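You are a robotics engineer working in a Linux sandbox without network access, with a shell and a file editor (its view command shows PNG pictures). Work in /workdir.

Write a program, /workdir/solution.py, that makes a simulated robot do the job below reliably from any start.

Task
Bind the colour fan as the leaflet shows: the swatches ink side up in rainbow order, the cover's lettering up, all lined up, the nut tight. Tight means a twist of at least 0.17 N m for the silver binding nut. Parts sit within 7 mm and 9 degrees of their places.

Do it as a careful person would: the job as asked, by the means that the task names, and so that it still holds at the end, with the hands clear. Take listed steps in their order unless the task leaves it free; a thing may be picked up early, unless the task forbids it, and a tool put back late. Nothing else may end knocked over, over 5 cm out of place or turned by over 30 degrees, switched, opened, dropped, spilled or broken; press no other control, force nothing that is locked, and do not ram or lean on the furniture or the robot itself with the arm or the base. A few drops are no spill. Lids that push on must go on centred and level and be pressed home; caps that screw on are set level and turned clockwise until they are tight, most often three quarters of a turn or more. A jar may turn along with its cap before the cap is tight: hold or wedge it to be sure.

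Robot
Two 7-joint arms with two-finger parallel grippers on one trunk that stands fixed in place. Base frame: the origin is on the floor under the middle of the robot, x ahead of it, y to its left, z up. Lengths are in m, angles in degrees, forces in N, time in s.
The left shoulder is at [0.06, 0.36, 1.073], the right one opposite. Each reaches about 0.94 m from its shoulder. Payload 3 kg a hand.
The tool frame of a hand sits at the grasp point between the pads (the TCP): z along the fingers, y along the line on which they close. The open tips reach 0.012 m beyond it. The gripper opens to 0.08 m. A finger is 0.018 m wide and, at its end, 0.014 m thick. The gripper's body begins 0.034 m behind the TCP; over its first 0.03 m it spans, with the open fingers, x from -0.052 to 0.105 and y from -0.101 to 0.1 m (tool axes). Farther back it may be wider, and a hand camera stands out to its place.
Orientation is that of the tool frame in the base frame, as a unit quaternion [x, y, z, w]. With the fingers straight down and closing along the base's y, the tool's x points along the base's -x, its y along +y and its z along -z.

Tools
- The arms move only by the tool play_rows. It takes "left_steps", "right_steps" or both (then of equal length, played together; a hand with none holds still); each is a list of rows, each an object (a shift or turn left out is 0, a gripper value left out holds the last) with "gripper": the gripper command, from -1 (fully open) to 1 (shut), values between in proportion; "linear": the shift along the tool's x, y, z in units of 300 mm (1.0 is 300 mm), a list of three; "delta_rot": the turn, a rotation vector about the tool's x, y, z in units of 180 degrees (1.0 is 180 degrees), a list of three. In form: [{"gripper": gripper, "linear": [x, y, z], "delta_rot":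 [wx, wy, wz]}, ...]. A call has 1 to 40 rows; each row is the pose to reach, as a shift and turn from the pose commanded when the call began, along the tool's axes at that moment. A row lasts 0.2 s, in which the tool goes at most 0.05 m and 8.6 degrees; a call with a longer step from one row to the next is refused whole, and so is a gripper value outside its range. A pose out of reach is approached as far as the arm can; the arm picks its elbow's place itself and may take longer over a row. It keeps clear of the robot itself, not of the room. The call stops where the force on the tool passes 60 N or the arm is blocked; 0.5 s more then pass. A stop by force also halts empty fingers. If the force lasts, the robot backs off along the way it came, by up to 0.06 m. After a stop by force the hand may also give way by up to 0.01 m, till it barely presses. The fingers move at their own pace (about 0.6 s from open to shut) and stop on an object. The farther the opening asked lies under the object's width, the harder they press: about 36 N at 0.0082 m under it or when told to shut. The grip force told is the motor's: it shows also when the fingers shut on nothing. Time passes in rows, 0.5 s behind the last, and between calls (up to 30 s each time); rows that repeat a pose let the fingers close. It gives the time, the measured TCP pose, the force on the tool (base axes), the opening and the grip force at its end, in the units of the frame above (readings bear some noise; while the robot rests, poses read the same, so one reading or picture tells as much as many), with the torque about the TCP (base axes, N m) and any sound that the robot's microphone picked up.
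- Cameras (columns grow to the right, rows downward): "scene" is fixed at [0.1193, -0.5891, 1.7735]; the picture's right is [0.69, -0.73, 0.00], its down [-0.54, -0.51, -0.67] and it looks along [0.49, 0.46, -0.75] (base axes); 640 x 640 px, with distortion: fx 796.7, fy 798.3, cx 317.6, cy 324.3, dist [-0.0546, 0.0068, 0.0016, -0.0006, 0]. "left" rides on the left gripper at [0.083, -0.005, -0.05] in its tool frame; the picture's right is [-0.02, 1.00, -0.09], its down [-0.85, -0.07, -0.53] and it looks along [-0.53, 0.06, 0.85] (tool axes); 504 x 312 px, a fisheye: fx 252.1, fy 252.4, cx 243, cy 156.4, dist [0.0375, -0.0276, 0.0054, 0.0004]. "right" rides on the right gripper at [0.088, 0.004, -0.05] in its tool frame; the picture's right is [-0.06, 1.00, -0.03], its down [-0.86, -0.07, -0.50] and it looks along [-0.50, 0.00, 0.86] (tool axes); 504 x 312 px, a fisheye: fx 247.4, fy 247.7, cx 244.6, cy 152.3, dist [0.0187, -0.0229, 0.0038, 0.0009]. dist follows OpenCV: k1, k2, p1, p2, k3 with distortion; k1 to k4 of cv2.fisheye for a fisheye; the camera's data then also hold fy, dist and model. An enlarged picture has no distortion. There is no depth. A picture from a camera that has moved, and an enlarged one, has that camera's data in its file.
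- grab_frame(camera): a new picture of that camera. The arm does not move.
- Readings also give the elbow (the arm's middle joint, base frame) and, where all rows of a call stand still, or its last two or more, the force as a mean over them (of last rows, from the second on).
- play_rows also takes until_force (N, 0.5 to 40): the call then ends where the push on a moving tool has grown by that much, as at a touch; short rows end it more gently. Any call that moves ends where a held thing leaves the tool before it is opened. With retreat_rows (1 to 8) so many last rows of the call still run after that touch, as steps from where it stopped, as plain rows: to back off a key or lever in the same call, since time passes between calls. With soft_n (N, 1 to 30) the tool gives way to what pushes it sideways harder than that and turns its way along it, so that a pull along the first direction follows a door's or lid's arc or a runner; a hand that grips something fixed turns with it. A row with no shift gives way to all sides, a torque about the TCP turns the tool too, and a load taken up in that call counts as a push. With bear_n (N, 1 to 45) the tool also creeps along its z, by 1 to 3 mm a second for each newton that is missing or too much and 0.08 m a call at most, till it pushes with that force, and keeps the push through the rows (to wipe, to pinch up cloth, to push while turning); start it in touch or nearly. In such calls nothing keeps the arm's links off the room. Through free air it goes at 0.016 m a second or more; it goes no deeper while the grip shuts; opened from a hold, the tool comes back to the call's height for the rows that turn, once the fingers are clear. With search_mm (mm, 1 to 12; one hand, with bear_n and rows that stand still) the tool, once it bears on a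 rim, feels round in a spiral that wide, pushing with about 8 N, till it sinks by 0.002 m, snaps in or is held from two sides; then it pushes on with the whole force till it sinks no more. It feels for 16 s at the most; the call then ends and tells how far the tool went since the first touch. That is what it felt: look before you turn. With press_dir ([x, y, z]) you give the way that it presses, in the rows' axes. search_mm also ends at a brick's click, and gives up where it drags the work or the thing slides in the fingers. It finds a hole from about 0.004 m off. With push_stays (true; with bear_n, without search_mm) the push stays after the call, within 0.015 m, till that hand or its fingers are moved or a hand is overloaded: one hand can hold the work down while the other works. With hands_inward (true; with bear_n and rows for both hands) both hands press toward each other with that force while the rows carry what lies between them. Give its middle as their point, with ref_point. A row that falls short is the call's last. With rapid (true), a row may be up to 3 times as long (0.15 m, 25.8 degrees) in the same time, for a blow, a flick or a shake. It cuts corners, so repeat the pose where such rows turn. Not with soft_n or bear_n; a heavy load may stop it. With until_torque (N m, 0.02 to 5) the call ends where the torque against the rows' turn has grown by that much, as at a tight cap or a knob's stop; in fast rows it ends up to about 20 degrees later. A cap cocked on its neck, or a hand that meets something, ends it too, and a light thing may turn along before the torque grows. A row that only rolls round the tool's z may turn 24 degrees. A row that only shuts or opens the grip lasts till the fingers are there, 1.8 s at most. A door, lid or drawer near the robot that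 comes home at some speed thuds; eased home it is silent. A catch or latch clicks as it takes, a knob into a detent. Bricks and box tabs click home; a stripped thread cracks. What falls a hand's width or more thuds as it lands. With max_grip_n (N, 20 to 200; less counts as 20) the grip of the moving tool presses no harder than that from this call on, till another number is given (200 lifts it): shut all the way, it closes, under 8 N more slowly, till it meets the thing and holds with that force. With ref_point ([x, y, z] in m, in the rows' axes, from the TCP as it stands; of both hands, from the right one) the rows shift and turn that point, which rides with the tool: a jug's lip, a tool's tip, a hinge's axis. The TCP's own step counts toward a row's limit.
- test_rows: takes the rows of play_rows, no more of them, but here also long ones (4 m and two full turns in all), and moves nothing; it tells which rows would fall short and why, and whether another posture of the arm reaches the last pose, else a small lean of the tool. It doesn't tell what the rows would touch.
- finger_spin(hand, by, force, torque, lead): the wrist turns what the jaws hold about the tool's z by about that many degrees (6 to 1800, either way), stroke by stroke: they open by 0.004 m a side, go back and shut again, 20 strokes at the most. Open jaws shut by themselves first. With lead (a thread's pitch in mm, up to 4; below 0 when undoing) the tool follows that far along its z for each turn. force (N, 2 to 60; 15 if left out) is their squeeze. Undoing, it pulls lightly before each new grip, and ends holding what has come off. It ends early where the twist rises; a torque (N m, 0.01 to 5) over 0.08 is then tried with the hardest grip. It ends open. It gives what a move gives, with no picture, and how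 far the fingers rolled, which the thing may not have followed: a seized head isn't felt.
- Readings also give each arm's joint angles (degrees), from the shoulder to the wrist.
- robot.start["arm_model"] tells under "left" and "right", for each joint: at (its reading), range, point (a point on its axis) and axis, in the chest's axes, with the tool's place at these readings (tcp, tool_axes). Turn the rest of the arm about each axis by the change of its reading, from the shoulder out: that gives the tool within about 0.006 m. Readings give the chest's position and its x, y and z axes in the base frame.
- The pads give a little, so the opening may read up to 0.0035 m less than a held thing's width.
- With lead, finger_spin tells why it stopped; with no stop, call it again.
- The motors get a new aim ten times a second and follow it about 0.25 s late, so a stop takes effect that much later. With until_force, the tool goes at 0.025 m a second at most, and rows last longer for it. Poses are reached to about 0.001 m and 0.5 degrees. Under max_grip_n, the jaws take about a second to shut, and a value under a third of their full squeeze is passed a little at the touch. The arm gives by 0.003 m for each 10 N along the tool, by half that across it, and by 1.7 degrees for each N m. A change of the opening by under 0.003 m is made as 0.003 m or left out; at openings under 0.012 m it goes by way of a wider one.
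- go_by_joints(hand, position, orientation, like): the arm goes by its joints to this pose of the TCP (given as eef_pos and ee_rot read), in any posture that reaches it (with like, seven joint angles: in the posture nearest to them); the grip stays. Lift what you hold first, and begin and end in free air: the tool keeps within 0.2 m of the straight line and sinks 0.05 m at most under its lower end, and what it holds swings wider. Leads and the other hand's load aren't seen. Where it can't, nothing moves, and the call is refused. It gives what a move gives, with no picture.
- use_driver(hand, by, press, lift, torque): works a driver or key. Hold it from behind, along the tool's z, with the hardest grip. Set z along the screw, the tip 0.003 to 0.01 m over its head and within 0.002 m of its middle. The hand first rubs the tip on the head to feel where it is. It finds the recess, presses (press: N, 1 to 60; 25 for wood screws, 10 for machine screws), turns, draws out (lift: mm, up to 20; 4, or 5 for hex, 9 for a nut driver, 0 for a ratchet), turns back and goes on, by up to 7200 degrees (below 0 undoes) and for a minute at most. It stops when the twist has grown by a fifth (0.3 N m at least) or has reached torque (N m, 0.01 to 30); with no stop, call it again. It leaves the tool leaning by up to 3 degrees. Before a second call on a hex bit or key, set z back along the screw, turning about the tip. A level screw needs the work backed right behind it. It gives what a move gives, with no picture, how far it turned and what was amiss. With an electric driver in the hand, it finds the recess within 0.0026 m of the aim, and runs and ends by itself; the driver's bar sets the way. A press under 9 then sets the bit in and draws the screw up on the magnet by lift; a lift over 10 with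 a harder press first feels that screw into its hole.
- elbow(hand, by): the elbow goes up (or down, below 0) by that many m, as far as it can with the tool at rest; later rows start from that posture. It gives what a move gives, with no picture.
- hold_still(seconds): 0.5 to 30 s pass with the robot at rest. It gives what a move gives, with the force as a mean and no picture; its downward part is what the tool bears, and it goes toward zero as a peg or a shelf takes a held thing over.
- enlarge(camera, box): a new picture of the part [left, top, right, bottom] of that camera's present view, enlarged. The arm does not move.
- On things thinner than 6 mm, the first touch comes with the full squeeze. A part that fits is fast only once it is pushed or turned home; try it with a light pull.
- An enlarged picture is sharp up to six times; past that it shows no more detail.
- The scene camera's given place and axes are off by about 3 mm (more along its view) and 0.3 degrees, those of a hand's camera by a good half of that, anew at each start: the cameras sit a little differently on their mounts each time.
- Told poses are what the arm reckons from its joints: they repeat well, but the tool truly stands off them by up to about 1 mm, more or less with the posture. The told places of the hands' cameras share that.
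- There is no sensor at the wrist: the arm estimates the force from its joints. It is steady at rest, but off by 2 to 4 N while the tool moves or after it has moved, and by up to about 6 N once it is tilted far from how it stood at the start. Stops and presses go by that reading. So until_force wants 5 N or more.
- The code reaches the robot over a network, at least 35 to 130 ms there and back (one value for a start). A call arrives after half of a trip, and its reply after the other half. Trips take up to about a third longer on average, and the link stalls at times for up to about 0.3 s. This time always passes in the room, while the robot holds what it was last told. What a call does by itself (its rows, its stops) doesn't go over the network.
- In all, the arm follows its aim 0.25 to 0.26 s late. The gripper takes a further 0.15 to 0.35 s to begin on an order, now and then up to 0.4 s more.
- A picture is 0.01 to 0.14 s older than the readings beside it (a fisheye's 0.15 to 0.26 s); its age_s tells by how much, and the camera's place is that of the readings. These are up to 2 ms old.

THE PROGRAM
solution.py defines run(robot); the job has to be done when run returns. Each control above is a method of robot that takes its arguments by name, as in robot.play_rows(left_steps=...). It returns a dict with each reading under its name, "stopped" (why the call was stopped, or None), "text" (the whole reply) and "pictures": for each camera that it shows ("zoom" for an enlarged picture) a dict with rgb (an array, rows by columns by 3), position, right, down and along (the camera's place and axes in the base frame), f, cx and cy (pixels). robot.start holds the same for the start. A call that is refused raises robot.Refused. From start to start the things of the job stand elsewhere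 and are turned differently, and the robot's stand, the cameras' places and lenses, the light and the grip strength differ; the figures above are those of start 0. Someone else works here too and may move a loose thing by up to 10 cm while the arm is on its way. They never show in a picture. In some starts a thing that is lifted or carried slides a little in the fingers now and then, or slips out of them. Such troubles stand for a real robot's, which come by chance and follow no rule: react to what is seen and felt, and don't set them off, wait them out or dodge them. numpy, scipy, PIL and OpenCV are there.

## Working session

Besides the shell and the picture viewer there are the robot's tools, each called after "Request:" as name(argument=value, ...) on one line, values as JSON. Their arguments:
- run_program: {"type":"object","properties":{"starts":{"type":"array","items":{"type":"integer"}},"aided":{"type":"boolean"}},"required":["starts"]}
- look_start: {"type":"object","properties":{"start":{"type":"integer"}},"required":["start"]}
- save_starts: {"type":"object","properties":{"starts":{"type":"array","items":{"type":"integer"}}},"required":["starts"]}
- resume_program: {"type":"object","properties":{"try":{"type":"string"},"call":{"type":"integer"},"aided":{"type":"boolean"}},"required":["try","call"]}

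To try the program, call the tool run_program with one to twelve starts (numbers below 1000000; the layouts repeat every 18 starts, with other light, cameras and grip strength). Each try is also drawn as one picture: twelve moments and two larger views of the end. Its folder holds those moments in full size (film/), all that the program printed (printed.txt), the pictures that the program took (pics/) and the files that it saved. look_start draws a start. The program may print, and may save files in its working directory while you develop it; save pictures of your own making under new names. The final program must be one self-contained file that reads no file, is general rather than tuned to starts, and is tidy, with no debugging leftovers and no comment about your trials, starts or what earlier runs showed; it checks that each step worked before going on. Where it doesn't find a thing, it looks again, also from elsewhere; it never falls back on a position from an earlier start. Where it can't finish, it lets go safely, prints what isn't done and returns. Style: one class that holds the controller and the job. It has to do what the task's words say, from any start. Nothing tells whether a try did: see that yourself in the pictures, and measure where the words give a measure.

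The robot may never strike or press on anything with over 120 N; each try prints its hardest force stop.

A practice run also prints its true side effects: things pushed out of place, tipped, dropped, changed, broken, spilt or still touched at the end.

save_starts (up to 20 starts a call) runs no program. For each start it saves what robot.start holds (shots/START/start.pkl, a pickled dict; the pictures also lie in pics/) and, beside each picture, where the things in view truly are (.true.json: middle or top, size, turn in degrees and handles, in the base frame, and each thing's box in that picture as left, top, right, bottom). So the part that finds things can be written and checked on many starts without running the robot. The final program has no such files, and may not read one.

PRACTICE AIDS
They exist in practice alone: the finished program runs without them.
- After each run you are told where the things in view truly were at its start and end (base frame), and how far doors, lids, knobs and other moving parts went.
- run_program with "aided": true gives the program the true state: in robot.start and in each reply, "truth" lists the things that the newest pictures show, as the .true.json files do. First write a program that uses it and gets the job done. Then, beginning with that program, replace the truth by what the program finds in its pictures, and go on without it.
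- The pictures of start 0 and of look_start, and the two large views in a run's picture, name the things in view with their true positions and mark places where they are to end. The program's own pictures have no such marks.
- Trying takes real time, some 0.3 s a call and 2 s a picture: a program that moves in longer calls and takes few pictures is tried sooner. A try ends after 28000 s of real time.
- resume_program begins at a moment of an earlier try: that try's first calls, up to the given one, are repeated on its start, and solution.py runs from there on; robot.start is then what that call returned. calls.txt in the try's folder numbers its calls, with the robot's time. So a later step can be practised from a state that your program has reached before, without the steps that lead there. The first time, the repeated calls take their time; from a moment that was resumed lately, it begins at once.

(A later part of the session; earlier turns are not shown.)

```bash
cd /workdir && sed -n 1,430p src/f_class.py
```

```text
class Trouble(Exception):
    """A step did not work out."""


class FanBinder:
    """Controls the two arms and does the job."""

    def __init__(self, robot):
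        self.robot = robot
        self.reading = robot.start
        self.aim = {hand: self.tool(hand) for hand in HANDS}
        self.mount = {}
        self.last_view = None
        self.camera_error = {hand: np.zeros(3) for hand in HANDS}
        self.table_tints = {hand: [] for hand in HANDS}
        self.table = float(np.mean(WORK_HEIGHTS))
        self.area = lattice(np.arange(*WORK_DEPTHS, CELL), np.arange(*WORK_WIDTHS, CELL), [self.table])[:, :, 0]
        self.allowed = np.ones(self.area.shape[:2], bool)
        self.bare = (np.abs(self.area[..., 0] - 0.74) < 0.1) & (np.abs(self.area[..., 1]) < 0.55)
        self.leaflet = np.zeros((0, 3))
        self.racks = np.zeros(self.area.shape[:2], bool)
        self.scale = 1.0
        self.widths = []
        self.parts = {}
        self.handled = set()
        self.stacked = [BACK]
        self.stack_moved = False
        self.skew = 0.0
        self.fanned = False
        self.nut_on = False
        self.strokes = 0
        self.held = dict.fromkeys(HANDS)
        self.room_to_open = dict.fromkeys(HANDS, 0.08)
        self.failed_grips = []
        self.cleared = []

    # Moving

    def call(self, control, **arguments):
        try:
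            reply = getattr(self.robot, control)(**arguments)
        except self.robot.Refused as refusal:
            raise Trouble(f"the robot refused a step ({refusal})") from refusal
        if "left_eef_pos" in reply:
            self.reading = reply
        return reply

    def tool(self, hand):
        return frame(self.reading[f"{hand}_eef_pos"], Rotation.from_quat(self.reading[f"{hand}_ee_rot"]).as_matrix())

    def opening(self, hand):
        return self.reading[f"{hand}_width"]

    def move(self, hand, goal, step=0.04, settle=0, **options):
        """Moves a hand on a straight line, turning within its wrist's range. Tells whether it got there."""
        start = self.aim[hand]
        (lean_a, roll_a, _), (lean_b, roll_b, _) = lean_and_roll(hand, start), lean_and_roll(hand, goal)
        swing = np.hypot(roll_b - roll_a, np.degrees(np.linalg.norm(lean_b - lean_a)))
        length = np.linalg.norm(goal.p - start.p)
        count = int(np.clip(np.ceil(max(length / step, swing / 8.1)), 1, 40))
        rows = []
        for part in ([k / count for k in range(1, count + 1)] + [1.0] * settle)[:40]:
            axes = (Rotation.from_rotvec(lean_a + part * (lean_b - lean_a)).as_matrix()
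                    @ turn("z", roll_a + part * (roll_b - roll_a)) @ DOWN)
            rows.append({"linear": ((goal.p - start.p) @ start.R * part / 0.3).tolist(),
                         "delta_rot": (Rotation.from_matrix(start.R.T @ axes).as_rotvec() / np.pi).tolist()})
        stopped = self.call("play_rows", **{f"{hand}_steps": rows}, **options)["stopped"]
        tool = self.tool(hand)
        miss = np.linalg.norm(tool.p - goal.p)
        arrived = not stopped and miss < 0.008 + 0.02 * length and angle_between(tool.R, goal.R) < 3
        # Rows count from the commanded pose, which is not told, so it is tracked and drawn toward the measured one.
        pull = 0.2 if arrived and miss < 0.003 else 1.0
        drift = Rotation.from_rotvec(pull * Rotation.from_matrix(goal.R.T @ tool.R).as_rotvec())
        self.aim[hand] = frame(goal.p + pull * (tool.p - goal.p), goal.R @ drift.as_matrix())
        load = self.held[hand]
        if load and ("left the tool" in (stopped or "") or self.opening(hand) < load.width - 0.005):
            self.held[hand] = None
            self.parts[load.name] = absolute(shifted(tool, (self.table + 0.012 - tool.p[2]) * UP), load)
            raise Trouble(f"the {load.name} slipped out of the fingers")
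        if not arrived and not options:
            raise Trouble(f"the {hand} arm was held up")
        return arrived

    def feel(self, hand, goal, step):
        """Moves slowly and stops at a touch, which counts if it is felt twice. Tells whether the way was free."""
        for attempt in range(5):
            before = self.tool(hand).p
            if self.move(hand, goal, step, until_force=5):
                return True
            gone, to_go = np.linalg.norm(self.tool(hand).p - [before, goal.p], axis=1)
            if to_go < 0.003 or (attempt and gone < 0.001):
                break
        return False

    def rise(self, hand, height=TRAVEL_HEIGHT):
        missing = self.table + height - self.aim[hand].p[2]
        if missing > 0.002:
            self.move(hand, shifted(self.aim[hand], missing * UP), 0.02)

    def park(self, hand):
        """Takes a hand to its rest, and sets the arm's posture right, since that wanders over many moves."""
        rest = frame([0.42, 0.55 * SIDE[hand], self.table + 0.22], DOWN)
        if np.linalg.norm(self.aim[hand].p - rest.p) > 0.05:
            self.rise(hand)
            self.move(hand, rest)
        if self.posture_error(hand) > 20 and not self.held[hand]:
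            self.set_posture(hand, REST_JOINTS)

    def set_posture(self, hand, joints):
        """Brings an arm as near to some joint angles as its hand's pose allows, if the robot finds a way."""
        pose = self.aim[hand]
        with suppress(Trouble):
            self.call("go_by_joints", hand=hand, position=pose.p.tolist(), like=joints,
                      orientation=Rotation.from_matrix(pose.R).as_quat().tolist())
            self.aim[hand] = self.tool(hand)

    def posture_error(self, hand):
        """How far the upper arm is rolled from where the elbow points straight up."""
        return abs(self.reading[f"{hand}_joint angles"][2])

    def travel(self, hand, goal):
        """Goes to a pose over the top of the things on the table, with the other hand out of the way."""
        self.park(OTHER[hand])
        self.rise(hand)
        missing = self.table + TRAVEL_HEIGHT - goal.p[2]
        if missing > 0:
            self.move(hand, shifted(goal, missing * UP))
        self.move(hand, goal, 0.015 if missing > 0 else 0.04, settle=2)

    def jaws(self, hand, opening):
        self.call("play_rows", **{f"{hand}_steps": [gripper_command(opening)]})
        if self.opening(hand) < opening + 0.003:
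            self.room_to_open[hand] = opening
        return self.opening(hand)

    def holding_at(self, hand, pose):
        """The tool pose that brings what a hand holds to a pose."""
        axes = pose.R @ self.held[hand].R.T
        return frame(pose.p - axes @ self.held[hand].p, axes)

    # Seeing

    def look(self, hand):
        picture = self.call("enlarge", camera=hand, box=[94, 0, 394, 300])["pictures"]["zoom"]
        axes = Rotation.from_matrix(np.stack([picture[key] for key in ("right", "down", "along")], 1)).as_matrix()
        camera = frame(picture["position"], axes)
        tool = absolute(camera, self.mount.setdefault(hand, relative(camera, self.tool(hand))))
        camera = shifted(camera, -tool.R @ self.camera_error[hand])
        bare = self.area[::3, ::3][self.bare[::3, ::3]]
        self.last_view = make_view(picture, camera, tool, self.opening(hand), bare, self.table_tints[hand])
        self.table_tints[hand].append(self.last_view.table)
        return self.last_view

    def sweep(self, hand, x=0.58, ys=(0.08, 0.25, 0.42)):
        """Views of a hand's half of the table."""
        self.jaws(hand, 0.06)
        views = []
        for y in ys:
            self.travel(hand, frame([x, y * SIDE[hand], self.table + 0.255], DOWN))
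            views.append(self.look(hand))
        return views

    def calibrate(self, hand, views):
        """Corrects a camera's told place by where it sees its own hand's pads."""
        errors = []
        for view in views:
            pads = fit_shape([unmasked(view)], view.tool.p, pad_outline, [0.0064] * 3, dark=True)
            errors.append(relative(view.tool, pads).p)
        self.camera_error[hand] += np.median(errors, axis=0)
        for view in views:
            view.p -= view.tool.R @ np.median(errors, axis=0)

    def survey(self):
        """Measures the table, the parts' size and the leaflet's place, and finds the parts."""
        views = []
        for hand in HANDS:
            self.rise(hand, 0.22)
        for hand in HANDS:
            own = self.sweep(hand)
            self.calibrate(hand, own)
            views += own
        self.area[..., 2] = swatch_level(views, self.area) - 0.004
        plates = [find_plate(views, name, self.area, self.allowed, 1.0) for name in SWATCHES]
        plates = [fit_plate(showing(views, face(plate)), plate, (0.004, 0.003, 0.002, 0.002, 0.001), "any size")
                  for plate in plates if plate and len(showing(views, face(plate))) > 1]
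        if len(plates) < 3:
            raise Trouble("the swatches were not found")
        self.scale = float(np.median([plate.scale for plate in plates])) + 0.006
        top = np.percentile([plate.p[2] for plate in plates], 70)
        self.table = self.area[..., 2] = float(top - RACK_TOP - THICKNESS[ORDER[0]])
        leaflet = find_leaflet(views, self.area)
        if leaflet:
            x, y, _ = np.moveaxis((self.area - leaflet.p) @ leaflet.R, -1, 0)
            self.allowed = (x < -0.003) | (np.abs(y) > 0.26 + x)
            sheet = lattice([-0.006], np.arange(-0.26, 0.26, 0.012), np.arange(0, 0.14, 0.012)).reshape(-1, 3)
            self.leaflet = place(leaflet, sheet + np.outer(sheet[:, 2], [LEAFLET_LEAN, 0, 0]))
        self.map_table(views)
        self.touch_table()
        self.map_table(views)

    def map_table(self, views):
        """Notes where the parts lie and where the table is bare. The table's front face has the colour of its top."""
        self.note(views)
        self.bare = overhead(views, "table", self.area) > 0.3
        if BACK in self.parts:
            self.bare |= (beyond(self.parts[BACK], self.area) < 0.014) & ~self.racks
        underside = overhead(views, "table", self.area - TABLE_THICKNESS * UP) > 0.3
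        self.bare &= np.maximum.accumulate(underside, axis=0) & self.allowed

    def touch_table(self):
        """Feels the table's height with shut fingers, at a bare spot."""
        worth = self.room(None) - 0.03 * np.linalg.norm(self.area[..., :2] - [0.6, -0.2], axis=-1)
        spot = self.area[np.unravel_index(worth.argmax(), worth.shape)]
        hand = "left" if spot[1] > 0 else "right"
        self.jaws(hand, 0.0)
        self.travel(hand, frame(spot + (TIP + 0.015) * UP, DOWN))
        if self.feel(hand, shifted(self.aim[hand], -0.03 * UP), 0.002):
            raise Trouble("the table was not felt")
        self.table = self.area[..., 2] = float(self.tool(hand).p[2] - TIP)
        self.rise(hand)
        self.jaws(hand, 0.06)

    def loose(self):
        """Names of the parts that lie in the open: the top of the stack and what is still to go on it."""
        gone = self.stacked[:-1] + [load.name for load in self.held.values() if load] + [NUT] * self.nut_on
        return [name for name in (BACK, *ORDER, NUT) if name not in gone]

    def laid_flat(self, views, plate, height):
        """Fits a plate that lies level, its top at a height over the table. Its misfit tells if its size then looks wrong."""
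        flat = fit_plate(views, levelled(at_level(views[0], plate, self.table + height)), freedom="at its height")
        flat.misfit, flat.scale = abs(flat.scale / self.scale - 1), self.scale
        return flat

    def settle(self, views, plate):
        """Corrects a plate's pose by what it must be resting on."""
        if plate.name in self.stacked:
            return self.laid_flat(views, plate, self.stack_height())
        thickness, bases = THICKNESS[plate.name] * self.scale, [0.0, RACK_TOP]
        if self.stacked[-1] in self.parts and beyond(self.top, plate.p) < 0:
            bases.append(self.stack_height())
        flat = min((self.laid_flat(views, plate, base + thickness) for base in bases), key=lambda flat: flat.misfit)
        if flat.misfit < 0.035 and flat.support > plate.support - 0.05:
            return flat
        sunk = self.table + thickness - face(plate)[:, 2].min()
        return at_level(views[0], plate, plate.p[2] + sunk) if sunk > -0.003 else plate

    def cells_around(self, point, reach):
        middle = np.clip(np.round((point - self.area[0, 0])[:2] / CELL).astype(int), 0, self.allowed.shape)
        return tuple(slice(max(0, index - round(reach / CELL)), index + round(reach / CELL)) for index in middle)

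    def note(self, views, wanted=None):
        """Notes the parts and racks that views show, on the whole table or around a wanted part. Gives their names."""
        around = self.parts[wanted].p if wanted else None
        cells = self.cells_around(around, 0.18) if wanted else np.s_[:, :]
        area, allowed, racks = self.area[cells], self.allowed[cells], self.racks[cells]
        rails = area + RACK_TOP * UP
        wood = (overhead(views, "wood", rails) > 0.6) & allowed
        found = []
        for name in self.loose():
            by_the_way = wanted and name != wanted and name in self.parts
            if name == NUT:
                elsewhere = by_the_way and np.linalg.norm(self.parts[NUT].p - around) > 0.06
                part = None if elsewhere else find_nut(views, area, allowed, self.scale)
            else:
                level = self.stack_height() if name in self.stacked else 0.011
                part = find_plate(views, name, area + level * UP, allowed, self.scale)
                if part is None and name in self.handled and name not in self.stacked:
                    part = find_plate(views, name, area + level * UP, allowed, self.scale, face_down=True)
                whole = showing(views, face(part), 0.97 if by_the_way else 0.8) if part else []
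                part = self.settle(whole, part) if whole else None
                if part:
                    wood &= beyond(part, rails) > 0.004
                    if by_the_way and (part.support < 0.6 or unit(whole[0].p - part.p)[2] < 0.6):
                        continue
            if part:
                if name == self.stacked[-1] != BACK and part.R[:, 0] @ self.top.R[:, 0] < 0:
                    part.R = part.R @ turn("z", 180)
                self.parts[name] = part
                found.append(name)
        if wanted and self.stacked[-1] in self.parts:
            wood &= racks | (np.linalg.norm(rails - self.post(), axis=-1) > 0.055)
        visible = sum(seen(view, view.clear, rails) for view in views) > 0.99
        racks[visible] = wood[visible]
        return found

    def viewpoint(self, point, aside=0):
        """A free hand, and a pose from which its camera has a good view of a point of the table."""
        target = np.array([*point[:2], np.clip(point[2], self.table + 0.01, self.table + 0.035)])
        hands = sorted((hand for hand in HANDS if not self.held[hand]), key=lambda hand: np.linalg.norm(point - SHOULDER[hand]))
        for pitch, distance in ((0, 0.095), (10, 0.095), (20, 0.1), (30, 0.11), (30, 0.2), (30, 0.3)):
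            for hand in hands:
                axes = turn("z", azimuth(hand, point)) @ turn("y", -pitch) @ turn("z", aside) @ DOWN
                pose = frame(target - distance * axes[:, 2], axes)
                if strain(hand, pose) < 0.8 and free_advance(pose, 0.08, self.leaflet, self.table, 0.01) > 0.01:
                    return hand, pose
        raise Trouble("a part lies out of reach")

    def look_at(self, point, aside):
        hand, pose = self.viewpoint(point, aside)
        if self.posture_error(hand) > 45:
            self.park(hand)
        self.travel(hand, pose)
        return self.look(hand)

    def find(self, name):
        """Looks at a part from close by, from several sides if in doubt; searches the table if it is not where it was."""
        for search in (None, (0.58, (0.08, 0.25, 0.42)), (0.5, (0.0, 0.17, 0.34, 0.55))):
            if search:
                self.note([view for hand in HANDS if not self.held[hand] for view in self.sweep(hand, *search)])
            doubtful = []
            for aside in (0, 40, -80, 90) if name in self.parts else ():
                expected = self.parts[name].p
                found = name in self.note([self.look_at(expected, aside)], name)
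                part = self.parts[name]
                if found and np.linalg.norm((part.p - expected)[:2]) < 0.04:
                    if part.support > (0.25 if name == NUT else 0.8):
                        return part
                    if part.support > 0.6:
                        doubtful.append(part)
            if doubtful:
                self.parts[name] = max(doubtful, key=lambda part: part.support)
                return self.parts[name]
        raise Trouble(f"the {name} was not found")

    @property
    def top(self):
        return self.parts[self.stacked[-1]]

    def stack_height(self):
        return sum(THICKNESS[name] for name in self.stacked) * self.scale

    def post(self):
        """The middle of the post's top."""
        return np.array([*place(self.top, [HOLE_X * self.scale, 0, 0])[:2], self.table + POST_TOP * self.scale])

    # Planning

    def obstacles(self, without):
        """Points on the tops of all that stands on the table, but for one part."""
        clouds = [self.leaflet, self.area[self.racks] + RACK_TOP * UP]
        for name in self.loose():
            if name in self.parts and name != without:
                part = self.parts[name]
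                disc = np.concatenate([NUT_RADIUS * ring(16), 0.005 * ring(6)])
                clouds.append(part.p + (disc + NUT_TOP * UP) * self.scale if name == NUT else face(part) + 0.0015 * UP)
                if name == self.stacked[-1]:
                    clouds.append(self.post() + (disc + 0.014 * UP if self.nut_on else 0.006 * ring(6)))
        return np.concatenate(clouds)

    def choose_grip(self, part, grips, gaps, extra=lambda hand, pose: 0):
        """The cheapest of some grips on a part that a hand reaches and has room for, with a gap beside each finger."""
        obstacles = self.obstacles(part.name)
        obstacles = obstacles[np.linalg.norm(obstacles - part.p, axis=1) < 0.22]
        best, lowest = None, np.inf
        for grip in sorted(grips, key=lambda grip: grip.cost):
            if grip.cost >= lowest:
                break
            pose = absolute(part, grip)
            effort, hand = min((strain(hand, pose) + extra(hand, pose) + np.linalg.norm(pose.p - SHOULDER[hand]), hand) for hand in HANDS)
            effort += 2 * sum(np.linalg.norm(pose.p - failed.p) < 0.008 and pose.R[:, 1] @ failed.R[:, 1] > 0.8
                              for failed in self.failed_grips)
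            for gap in gaps if effort < np.inf else ():
                opening = grip.width + 2 * gap if grip.width else 0.0
                short = max(0.0, -free_advance(pose, opening, obstacles, self.table, min(gap, 0.004)))
                cost = grip.cost + effort + (0.0018 / gap) ** 2 + 2 * (short / grip.spare) ** 2
                if short < grip.spare and cost < lowest:
                    best, lowest = changed(grip, hand=hand, opening=opening, cost=cost), cost
        return best

    def plate_grip(self, plate, gaps=(0.004, 0.0027, 0.0016), extra=lambda hand, pose: 0):
        """The best grip on a plate that catches no other plate lying under it, or None."""
        def single(grip):
            pose = absolute(plate, grip)
            x, _, z = ((others - pose.p) @ pose.R).T
            return not np.any((np.abs(x) < 0.011) & (z < TIP + 0.002))

        others = [face(self.parts[name]) for name in self.loose() if name in self.parts and name not in (plate.name, NUT)]
        others = np.concatenate([np.zeros((0, 3)), *others])
        others = others[beyond(plate, others) < -0.003]
        return self.choose_grip(plate, filter(single, plate_grips(plate)), gaps, extra)

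    def from_edge(self, point):
        """How far a point lies behind the table's front edge."""
        return point[0] - self.area[self.bare & (np.abs(self.area[..., 1] - point[1]) < 0.03), 0].min(initial=point[0])

    def room(self, without):
        """For each cell, how much room there is around it. The table's edge may be nearer than an obstacle."""
        free = np.ones(self.bare.shape, np.uint8)
        cells = np.round((self.obstacles(without) - self.area[0, 0])[:, :2] / CELL).astype(int)
        free[tuple(np.clip(cells, 0, np.array(free.shape) - 1).T)] = 0
        to_obstacle, to_edge = (cv2.distanceTransform(mask, cv2.DIST_L2, 5) * CELL for mask in (free, np.uint8(self.bare)))
        return np.minimum(to_obstacle, np.interp(to_edge, [0, 0.03, 0.08], [-0.03, 0.051, 0.056])).astype(np.float32)

    def cramp(self, room, pose):
        """A cost for the room that a part and the fingers beside it lack at a pose."""
        needs = np.array([(0, 0.05)] if pose.name == NUT else [(-0.045, 0.05), (-0.02, 0.055), (0.01, 0.05), (0.045, 0.04)])
        cells = (place(pose, np.outer(needs[:, 0], [1, 0, 0])) - self.area[0, 0])[:, 1::-1] / CELL
        return 200 * float(np.max(needs[:, 1] - sample(room, cells), initial=0))

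    def choose_spot(self, part, headings, cost):
        """The best free place on the table for a part, by a cost of its pose there."""
        room = self.room(part.name)
        height = 0.0 if part.name == NUT else self.stack_height() if part.name == self.stacked[-1] else THICKNESS[part.name] * self.scale
        poses = [frame(point + height * UP, axes, name=part.name, scale=self.scale)
                 for axes in (turn("z", yaw) for yaw in headings) for point in self.area[::3, ::3][room[::3, ::3] > 0.035]]
        best, lowest = None, np.inf
        for first, index in sorted((self.cramp(room, pose) + 2 * np.linalg.norm((pose.p - part.p)[:2]), index)
                                   for index, pose in enumerate(poses)):
            if first >= lowest:
                break
            total = first + cost(poses[index])
            if total < lowest:
                best, lowest = poses[index], total
        if best is None:
            raise Trouble(f"there is no free place for the {part.name}")
        return best

    def feed_strain(self, hand, pose):
        """How hard it is for an arm to bring parts to a stack at a pose."""
        points = [(0.045, 0, 0.055)] + [(-0.01, -0.04, 0.055), (-0.01, 0.04, 0.055)] * (not self.nut_on)
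        return max(strain(hand, self.on_fan(pose, point, FLIP)) for point in points)

    def work_strain(self, pose):
        """How hard a stack at a pose is to work on. Both arms bring parts to it, then each takes one end of it."""
        holder, hold = self.tail_grip(pose)
        feeding = max(self.feed_strain(hand, pose) for hand in HANDS if hand != holder or not self.nut_on)
        crosswise = np.degrees(np.arcsin(min(1.0, abs(pose.R[1, 0]))))
        return max(strain(holder, hold), feeding, (70 - crosswise) / 20)
```

```bash
cd /workdir && sed -n 431,865p src/f_class.py
```

```text
    def on_fan(self, top, point, axes):
        """A pose given in the frame that lies on the table under a stack's top plate."""
        return absolute(levelled(frame([*top.p[:2], self.table], top.R)), frame(point, axes))

    def tail_grip(self, top):
        """The hand that holds the fan by its free end while the nut is turned, and its pose, leaning away from the nut."""
        pose = self.on_fan(top, [0.009 - LENGTH * self.scale / 2, 0, 0.0165], DOWN @ turn("y", -20))
        return "left" if top.R[1, 0] < 0 else "right", pose

    # Taking and putting down

    def reach_for(self, part, grip):
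        """Brings the open fingers just over a part. The grip counts as failed until they have shut on it."""
        self.jaws(grip.hand, grip.opening)
        self.travel(grip.hand, absolute(absolute(part, grip), frame([0, 0, -0.035], np.eye(3))))
        self.failed_grips.append(absolute(part, grip))
        return grip.hand

    def take(self, part, grip):
        """Looks at a part once more from just over it, and takes it. Gives the hand."""
        hand = self.reach_for(part, grip)
        view = self.look(hand)
        again = fit_nut([view], part, 0.006) if part.name == NUT else self.settle([view], fit_plate([view], part))
        if again.support < (0.2 if part.name == NUT else 0.6) or np.linalg.norm(again.p - part.p) > 0.006:
            raise Trouble(f"the {part.name} is not where it was")
        self.parts[part.name] = again
        self.grasp(again, grip)
        return hand

    def grasp(self, part, grip):
        """Goes down beside a part, shuts the fingers on it and lifts it."""
        hand, pose = grip.hand, absolute(part, grip)
        self.move(hand, shifted(pose, -0.02 * pose.R[:, 2]), 0.008)
        self.feel(hand, pose, 0.002)
        if relative(self.tool(hand), pose).p[2] > grip.spare + 0.0005:
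            raise Trouble(f"the fingers did not get beside the {part.name}")
        width = self.jaws(hand, max(0.0, grip.width - 0.012))
        if abs(width + 0.001 - grip.width) > 0.003:
            self.jaws(hand, grip.opening)
            raise Trouble(f"the fingers missed the {part.name}")
        self.failed_grips.pop()
        if part.name in ORDER and part.name not in self.stacked:
            self.gauge(hand)
        self.lift(hand, part)

    def gauge(self, hand):
        """Takes the parts' scale from the width of the plates that the fingers have held."""
        self.widths.append(self.opening(hand) + PAD_GIVE)
        self.scale = float(np.median(self.widths)) / WIDTH
        for part in self.parts.values():
            part.scale = self.scale

    def lift(self, hand, part):
        self.handled.add(part.name)
        self.held[hand] = changed(relative(self.tool(hand), part), width=self.opening(hand))
        self.move(hand, shifted(self.aim[hand], 0.012 * UP), 0.004)
        self.rise(hand)

    def clings(self, hand, load):
        """Looks whether a plate that was let go hangs on a finger."""
        view = self.look(hand)
        plate = fit_plate([view], absolute(view.tool, load))
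        return plate.support > 0.8 and relative(view.tool, plate).p[2] < TIP

    def release(self, hand):
        """Opens the fingers and lifts them off a part. A plate that clings to them is set down once more."""
        pose, load, self.held[hand] = self.aim[hand], self.held[hand], None
        self.parts[load.name] = absolute(self.tool(hand), load)
        for tries_left in (2, 1, 0):
            self.jaws(hand, load.width + 0.01)
            self.move(hand, shifted(pose, 0.015 * UP), 0.005)
            if not tries_left or load.name in (NUT, *self.stacked) or not self.clings(hand, load):
                break
            self.feel(hand, pose, 0.003)
            self.jaws(hand, load.width - 0.012)
        self.rise(hand)

    def spot_strain(self, pose):
        """How hard it is to take a part again that lies at a pose, where the post may be in the hand's way."""
        reach = min(strain(hand, absolute(pose, frame([0, 0, 0], FLIP))) for hand in HANDS)
        return 2 * reach + 60 * max(0.0, HAND_SPAN - np.linalg.norm((pose.p - self.post())[:2]))

    def put_down(self, hand, spot=None):
        """Sets what a hand holds on the table: at a given spot, or nearby where it is easy to take again."""
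        if spot is None:
            part = absolute(self.tool(hand), self.held[hand])
            spot = self.choose_spot(part, heading(part.R) + np.array([0, -30, 30, -60, 60]),
                                    lambda pose: 2 * strain(hand, self.holding_at(hand, pose)) + self.spot_strain(pose))
        pose = self.holding_at(hand, spot)
        self.travel(hand, shifted(pose, 0.045 * UP))
        self.feel(hand, shifted(pose, -0.005 * UP), 0.003)
        self.release(hand)

    def check_load(self, hand):
        """Looks how a part lies in the hand. Gives the view, with the part masked out."""
        view, load = self.look(hand), self.held[hand]
        part = (fit_held_nut if load.name == NUT else fit_held_plate)(view, absolute(view.tool, load))
        if part is None:
            raise Trouble(f"the {load.name} does not lie in the hand as it should")
        self.held[hand] = changed(relative(view.tool, part), width=load.width)
        return view

    def prospect(self, plate):
        """How hard a plate would be to take at a pose, or on the table under it if nothing holds it up there."""
        flat = levelled(changed(plate, p=[*plate.p[:2], self.table + THICKNESS[plate.name] * self.scale]))
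        grip = self.plate_grip(flat if beyond(flat, self.obstacles(plate.name)).min() > -0.003 else plate, (0.003,))
        return min(12, grip.cost) if grip else 12

    def outlook(self, plate, way):
        """A cost for shifting a plate: by what it would run into, and how well it could be taken then."""
        moved, obstacles = shifted(plate, way), self.obstacles(plate.name)
        start, *swept = (beyond(levelled(shifted(plate, part * way)), obstacles) for part in (0, 0.3, 0.6, 1))
        blocked = np.any((np.min(swept, axis=0) < -0.001) & (start > 0) & (obstacles[:, 2] > plate.p[2]))
        if self.from_edge(moved.p) < min(self.from_edge(plate.p), 0.13 if blocked else 0.05):
            return np.inf
        return self.prospect(moved) + 6 * blocked

    def choose_push(self, plate):
        """The best way to drag a plate that lies flat on the table, or to push one that does not; else None."""
        flat = face(plate)[:, 2].max() < self.table + 0.006
        pushes, outlook = [], {}
        for push in (plate_drags if flat else plate_pushes)(plate):
            if tuple(push.way) not in outlook:
                outlook[tuple(push.way)] = self.outlook(plate, push.way)
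            pushes.append(changed(relative(plate, push), cost=push.cost + outlook[tuple(push.way)], on_top=flat))
        return self.choose_grip(plate, pushes, (0.003, 0.001))

    def push(self, plate, push):
        hand, start = push.hand, absolute(plate, push)
        self.failed_grips.append(start)
        self.jaws(hand, 0.0)
        self.travel(hand, shifted(start, 0.025 * UP))
        if push.on_top:
            self.feel(hand, shifted(start, -0.005 * UP), 0.002)
            self.move(hand, shifted(self.aim[hand], push.way), 0.004, bear_n=6)
        else:
            if not self.feel(hand, start, 0.002):
                self.move(hand, shifted(self.aim[hand], 0.001 * UP))
            self.move(hand, shifted(self.aim[hand], push.way + 0.006 * unit(push.way)), 0.003, until_force=8)
            self.move(hand, shifted(self.aim[hand], 0.002 * UP - 0.003 * unit(push.way)))
        self.rise(hand)

    def clearing_cost(self, plate, name):
        """A cost for carrying off a plate's neighbour: by how well that can be taken, and then the plate taken or pushed."""
        neighbour = self.parts.pop(name)
        push = self.choose_push(plate)
        cost = 4 + min(self.prospect(plate), push.cost if push else np.inf) + 5 * self.cleared.count(name)
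        self.parts[name] = neighbour
        if name == NUT or name in self.stacked:
            return cost + 1 + 4 * (name in self.stacked and beyond(neighbour, plate.p) < 0)
        grip = self.plate_grip(neighbour)
        return cost + grip.cost / 2 if grip else np.inf

    def clear_away(self, plate, name):
        """Carries a plate's neighbour to a free spot."""
        def stack_cost(pose):
            apart = np.linalg.norm(mouth(pose) - plate.p)
            return min(3.0, self.work_strain(pose)) + strain(hand, self.holding_at(hand, pose)) + 60 * max(0.0, HAND_SPAN - apart)

        self.cleared.append(name)
        if name == NUT:
            self.put_down(self.fetch_nut())
        elif name in self.stacked:
            headings = heading(self.find(name).R) + np.array([0, -15, 15])
            hand = self.take_stack()
            self.put_down(hand, self.choose_spot(self.top, headings, stack_cost))
            self.find(name)
        else:
            neighbour = self.find(name)
            grip = self.plate_grip(neighbour)
            if grip:
                self.put_down(self.take(neighbour, grip))

    def make_room(self, plate, limit):
        """Shifts a plate or carries off what is in the way of it, if that costs less than a limit. Tells whether it did."""
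        near = [name for name in self.loose() if name != plate.name and name in self.parts
                and np.linalg.norm(self.parts[name].p - plate.p) < 0.14]
        clearing, name = min(((self.clearing_cost(plate, name), name) for name in near), default=(np.inf, None))
        push = self.choose_push(plate)
        if push and push.cost < min(limit, clearing):
            self.push(plate, push)
        elif clearing < limit:
            self.clear_away(plate, name)
        else:
            return False
        self.failed_grips = [failed for failed in self.failed_grips if not failed.width]
        return True

    def turn_over(self, giver):
        """Passes the part in hand to the other hand, which takes it from its other face. Gives that hand."""
        taker, middle = OTHER[giver], self.area[self.bare & (np.abs(self.area[..., 1]) < 0.08)]
        meeting = [min(0.69, np.median(middle[:, 0])), 0, self.table + 0.24]
        self.travel(giver, frame(meeting, turn("x", -90 * SIDE[giver]) @ DOWN))
        part, pose = (absolute(self.tool(giver), pose) for pose in counter_grip(self.held[giver], SIDE[giver]))
        self.jaws(taker, part.width + 0.018)
        self.move(taker, shifted(pose, -0.15 * pose.R[:, 2]))
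        self.move(taker, pose, 0.012, settle=2)
        if abs(self.jaws(taker, part.width - 0.012) - part.width) > 0.003:
            raise Trouble(f"the other hand did not get hold of the {part.name}")
        self.held = {giver: None, taker: relative(self.tool(taker), part)}
        self.jaws(giver, part.width + 0.018)
        self.move(giver, shifted(self.aim[giver], -0.1 * self.aim[giver].R[:, 2]), 0.02)
        self.park(giver)
        self.move(taker, frame(meeting, DOWN))
        return taker

    def fetch(self, name):
        """Takes a plate so that it can go on the post, by way of making room or of a free spot of the table if need be."""
        for _ in range(8):
            plate = self.find(name)
            grip = self.plate_grip(plate, extra=lambda hand, pose: 4 * (self.feed_strain(hand, self.top) > 1))
            hardness = grip.cost + 2 * sum(failed.width > 0 for failed in self.failed_grips) if grip else np.inf
            if hardness > 8 and self.make_room(plate, hardness):
                continue
            if grip is None:
                raise Trouble(f"the fingers cannot get at the {name}")
            hand = self.take(plate, grip)
            self.check_load(hand)
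            if plate.face_down:
                hand = self.turn_over(hand)
            elif can_thread(self.held[hand], 0.003) and self.feed_strain(hand, self.top) <= 1:
                return hand
            self.put_down(hand)
            self.prepare_stack()
        raise Trouble(f"no good hold on the {name} was found")

    # Stacking

    def take_stack(self, extra=lambda hand, pose: 0):
        """Takes the stack by its post, or by its sides once the nut is on."""
        if self.nut_on:
            hand = self.line_up(self.side_poses(), extra)
            self.lift(hand, self.top)
            return hand
        height = max(POST_TOP * self.scale - self.stack_height() - 0.003, 0.012)
        grips = round_grips(np.array([HOLE_X * self.scale, 0, height]), 2 * POST_SHAPE[0, 0] * self.scale)
        grip = self.choose_grip(self.top, grips, (0.008,), extra)
        if grip is None:
            raise Trouble("the back cover is out of reach")
        return self.take(self.top, grip)

    def place_stack(self):
        """Carries the stack to where both arms can work on it, unless it lies there already."""
        def work_cost(pose):
            return 3 * self.work_strain(pose) ** 2

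        for attempt in range(4):
            top = self.find(self.stacked[-1])
            headings = [yaw for yaw in STACK_HEADINGS if not self.nut_on or yaw * heading(top.R) >= 0]
            spot, room = self.choose_spot(top, headings, work_cost), self.room(top.name)
            if work_cost(top) + self.cramp(room, top) < work_cost(spot) + self.cramp(room, spot) + 1.0 + attempt:
                self.stack_moved = False
                return
            hand = self.take_stack(lambda either, pose: min(5.0, strain(either, absolute(spot, relative(top, pose)))))
            if strain(hand, self.holding_at(hand, spot)) > 1:
                spot = self.choose_spot(spot, [*headings, heading(top.R)],
                                        lambda pose: min(9.0, work_cost(pose)) + strain(hand, self.holding_at(hand, pose)))
            self.put_down(hand, spot)
        raise Trouble("the back cover does not stay where both arms reach it")

    def over_post(self, hand, post, height, back=0.0, across=0.0):
        """The tool pose that holds a part lined up with the stack, its hole's lower rim over or beside the post's top."""
        load, axes = self.held[hand], levelled(self.top).R
        if not can_thread(load, 0.006):
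            raise Trouble(f"the {load.name} has slid in the fingers")
        tool = axes @ load.R.T
        if angle_between(tool, self.aim[hand].R) < 1:
            tool = self.aim[hand].R
        return frame(post + axes @ [-back, across, height] - tool @ mouth(load), tool)

    def fit_post(self, views, guess, reach):
        return fit_shape(views, guess, round_outline(POST_SHAPE * self.scale, above=-0.01), (reach, reach, 0.0016))

    def sight_post(self, views):
        """Fits the stack and its post to views. Gives the post's top, or None if the stack is not there."""
        top = fit_plate(views, levelled(self.top), freedom="level")
        if top.support < 0.45:
            return None
        self.parts[top.name] = top
        guess = place(top, [HOLE_X * self.scale, 0, POST_TOP * self.scale - self.stack_height()])
        near, far = (self.fit_post(views, guess, reach) for reach in (0.0008, 0.004))
        post = far if far.support > near.support + 0.08 else near
        if post.support > 0.45:
            return post.p
        return guess if top.support > 0.55 and post.support > 0.2 else None

    def locate_post(self, hand):
        """Looks at the post past the side of the part in hand and past its end, keeping away from the table's edge."""
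        back = 0.05 if self.held[hand].name == NUT else 0.0
        self.travel(hand, self.over_post(hand, self.post(), 0.012, back, np.copysign(0.042, self.top.R[0, 1])))
        first = self.check_load(hand)
        self.move(hand, self.over_post(hand, self.post(), 0.012, max(back, 0.036)), settle=2)
        post = self.sight_post([first, self.check_load(hand)])
        if post is None:
            self.stack_moved = True
            self.rise(hand, 0.2)
            self.note([self.check_load(hand)], self.top.name)
            raise Trouble("the stack is not where it was")
        return post

    def aim_at_post(self, hand, post):
        """Brings the hole of the part in hand just over the post's top."""
        lag = np.zeros(3)
        self.move(hand, self.over_post(hand, post, 0.012))
        for _ in range(4):
            self.move(hand, shifted(self.over_post(hand, post, 0.007), lag), 0.006)
            self.move(hand, shifted(self.over_post(hand, post, 0.0018), lag), 0.002, settle=1)
            miss = post - mouth(absolute(self.check_load(hand).tool, self.held[hand]))
            if np.linalg.norm(miss[:2]) < 0.0004:
                break
            lag = (self.aim[hand].p - self.over_post(hand, post, 0).p + 0.85 * miss) * [1, 1, 0]

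    def thread(self, hand):
        """Lowers the plate in hand over the post and onto the stack."""
        for _ in range(5):
            post = self.locate_post(hand)
            self.aim_at_post(hand, post)
            free = self.feel(hand, shifted(self.aim[hand], -0.009 * UP), 0.001)
            plate = absolute(self.check_load(hand).tool, self.held[hand])
            if free and place(plate, [HOLE_X * self.scale, 0, 0])[2] < post[2] - 0.001:
                drop = plate.p[2] - self.table - self.stack_height() - THICKNESS[plate.name] * self.scale
                self.feel(hand, shifted(self.aim[hand], -drop * UP), 0.002)
                return
            self.move(hand, shifted(self.aim[hand], 0.018 * UP), 0.003)
        raise Trouble("the hole did not go over the post")

    def prepare_stack(self):
        if self.stack_moved or self.work_strain(self.top) > 1:
            self.place_stack()
        if self.fanned or abs(self.skew) > MAX_SKEW:
            self.square()

    def on_post(self, plate):
        """Whether the last view shows the post in a plate's hole, at either of its ends."""
        for yaw in (0, 180) if plate.name in self.handled else ():
            end = changed(plate, R=plate.R @ turn("z", yaw))
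            off = mouth(end) - self.post()
            needed = np.interp(np.linalg.norm(off[:2]), [0.005, 0.008, 0.11, 0.15], [0.28, 0.47, 0.5, 1.0])
            if off[2] < -0.002 and self.fit_post([self.last_view], mouth(end) - off[2] * UP, 0.0016).support > needed:
                plate.R = end.R
                return True
        return False

    def press_down(self):
        """Strips what hangs on the post down onto the stack, with a finger on each side of the post."""
        centre = np.array([HOLE_X * self.scale, 0, TIP])
        grips = [grip for grip in round_grips(centre, 0.01) if grip.cost == 0]
        grip = self.choose_grip(shifted(self.top, 0.05 * UP), grips, (0.003,))
        if grip is None:
            raise Trouble("the post is out of reach")
        pose = absolute(self.top, grip)
        self.jaws(grip.hand, grip.opening)
        self.travel(grip.hand, shifted(pose, (self.post()[2] - self.top.p[2] + 0.003) * UP))
        self.feel(grip.hand, pose, 0.002)
        self.rise(grip.hand)

    def look_at_laid(self, hand, name):
        """Looks at a plate that was just let go over the stack."""
        self.rise(hand, 0.11)
        view = self.look(hand)
        rough = fit_plate([view], self.parts[name], (0.012, 0.008, 0.005, 0.003))
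        plate = self.laid_flat([view], rough, self.stack_height() + THICKNESS[name] * self.scale)
        if plate.support < 0.5 or plate.misfit > 0.035:
            return self.find(name)
        self.parts[name] = plate
        return plate

    def add_plate(self, name):
        """Puts one more plate on the post and checks that it lies on the stack."""
        plate = self.find(name) if name in self.handled else None
        if plate is None or not self.on_post(plate):
            self.prepare_stack()
            hand = self.fetch(name)
            self.thread(hand)
            self.release(hand)
            plate = self.look_at_laid(hand, name)
            if not self.on_post(plate):
                self.stack_moved = True
                raise Trouble(f"the {name} did not stay on the post")
        if mouth(plate)[2] > self.table + self.stack_height() + 0.005:
            self.press_down()
            raise Trouble(f"the {name} does not lie flat on the stack")
        self.skew += wrap(heading(plate.R) - heading(self.top.R))
        if abs(self.skew) > MAX_SKEW:
            hole, plate.R = mouth(plate), turn("z", -self.skew) @ levelled(plate).R
            plate.p[:2] += (hole - mouth(plate))[:2]
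        self.stacked.append(name)
        self.failed_grips, self.cleared = [], []

#NUT
    # The job

    def let_go(self):
        """Opens fingers that hold the fan, lifts the hands clear and puts down what they carry."""
        for hand in HANDS:
            if not self.held[hand] and self.reading[f"{hand}_grasp_force"] > 5 and self.opening(hand) > 0.004:
                self.jaws(hand, max(self.room_to_open[hand], self.opening(hand) + 0.008))
        upper, lower = sorted(HANDS, key=lambda hand: -self.aim[hand].p[2])
        if np.linalg.norm(self.aim[upper].p - self.aim[lower].p) < 0.25:
            self.park(upper)
        for hand in (lower, upper):
            self.rise(hand)
            if self.held[hand]:
                self.put_down(hand)

    def persist(self, step, *arguments):
        """Does a step, beginning it anew when it runs into trouble. Gives the last trouble if it never works."""
        trouble = None
        for _ in range(8):
            try:
                if trouble:
                    self.let_go()
                step(*arguments)
                return None
            except Trouble as error:
                trouble = error
        return trouble

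    def run(self):
        steps = [("finding the parts", self.survey), ("placing the back cover", self.place_stack),
                 *((f"adding the {name}", self.add_plate, name) for name in ORDER),
                 ("binding the fan with the nut", self.bind)]
        for index, (_, *step) in enumerate(steps):
            trouble = self.persist(*step)
            if trouble:
                print(f"Stopped because {trouble}. Not done: {', '.join(step[0] for step in steps[index:])}.")
                break
        self.persist(self.let_go)
        for hand in HANDS:
            self.persist(self.park, hand)


def run(robot):
    FanBinder(robot).run()
```

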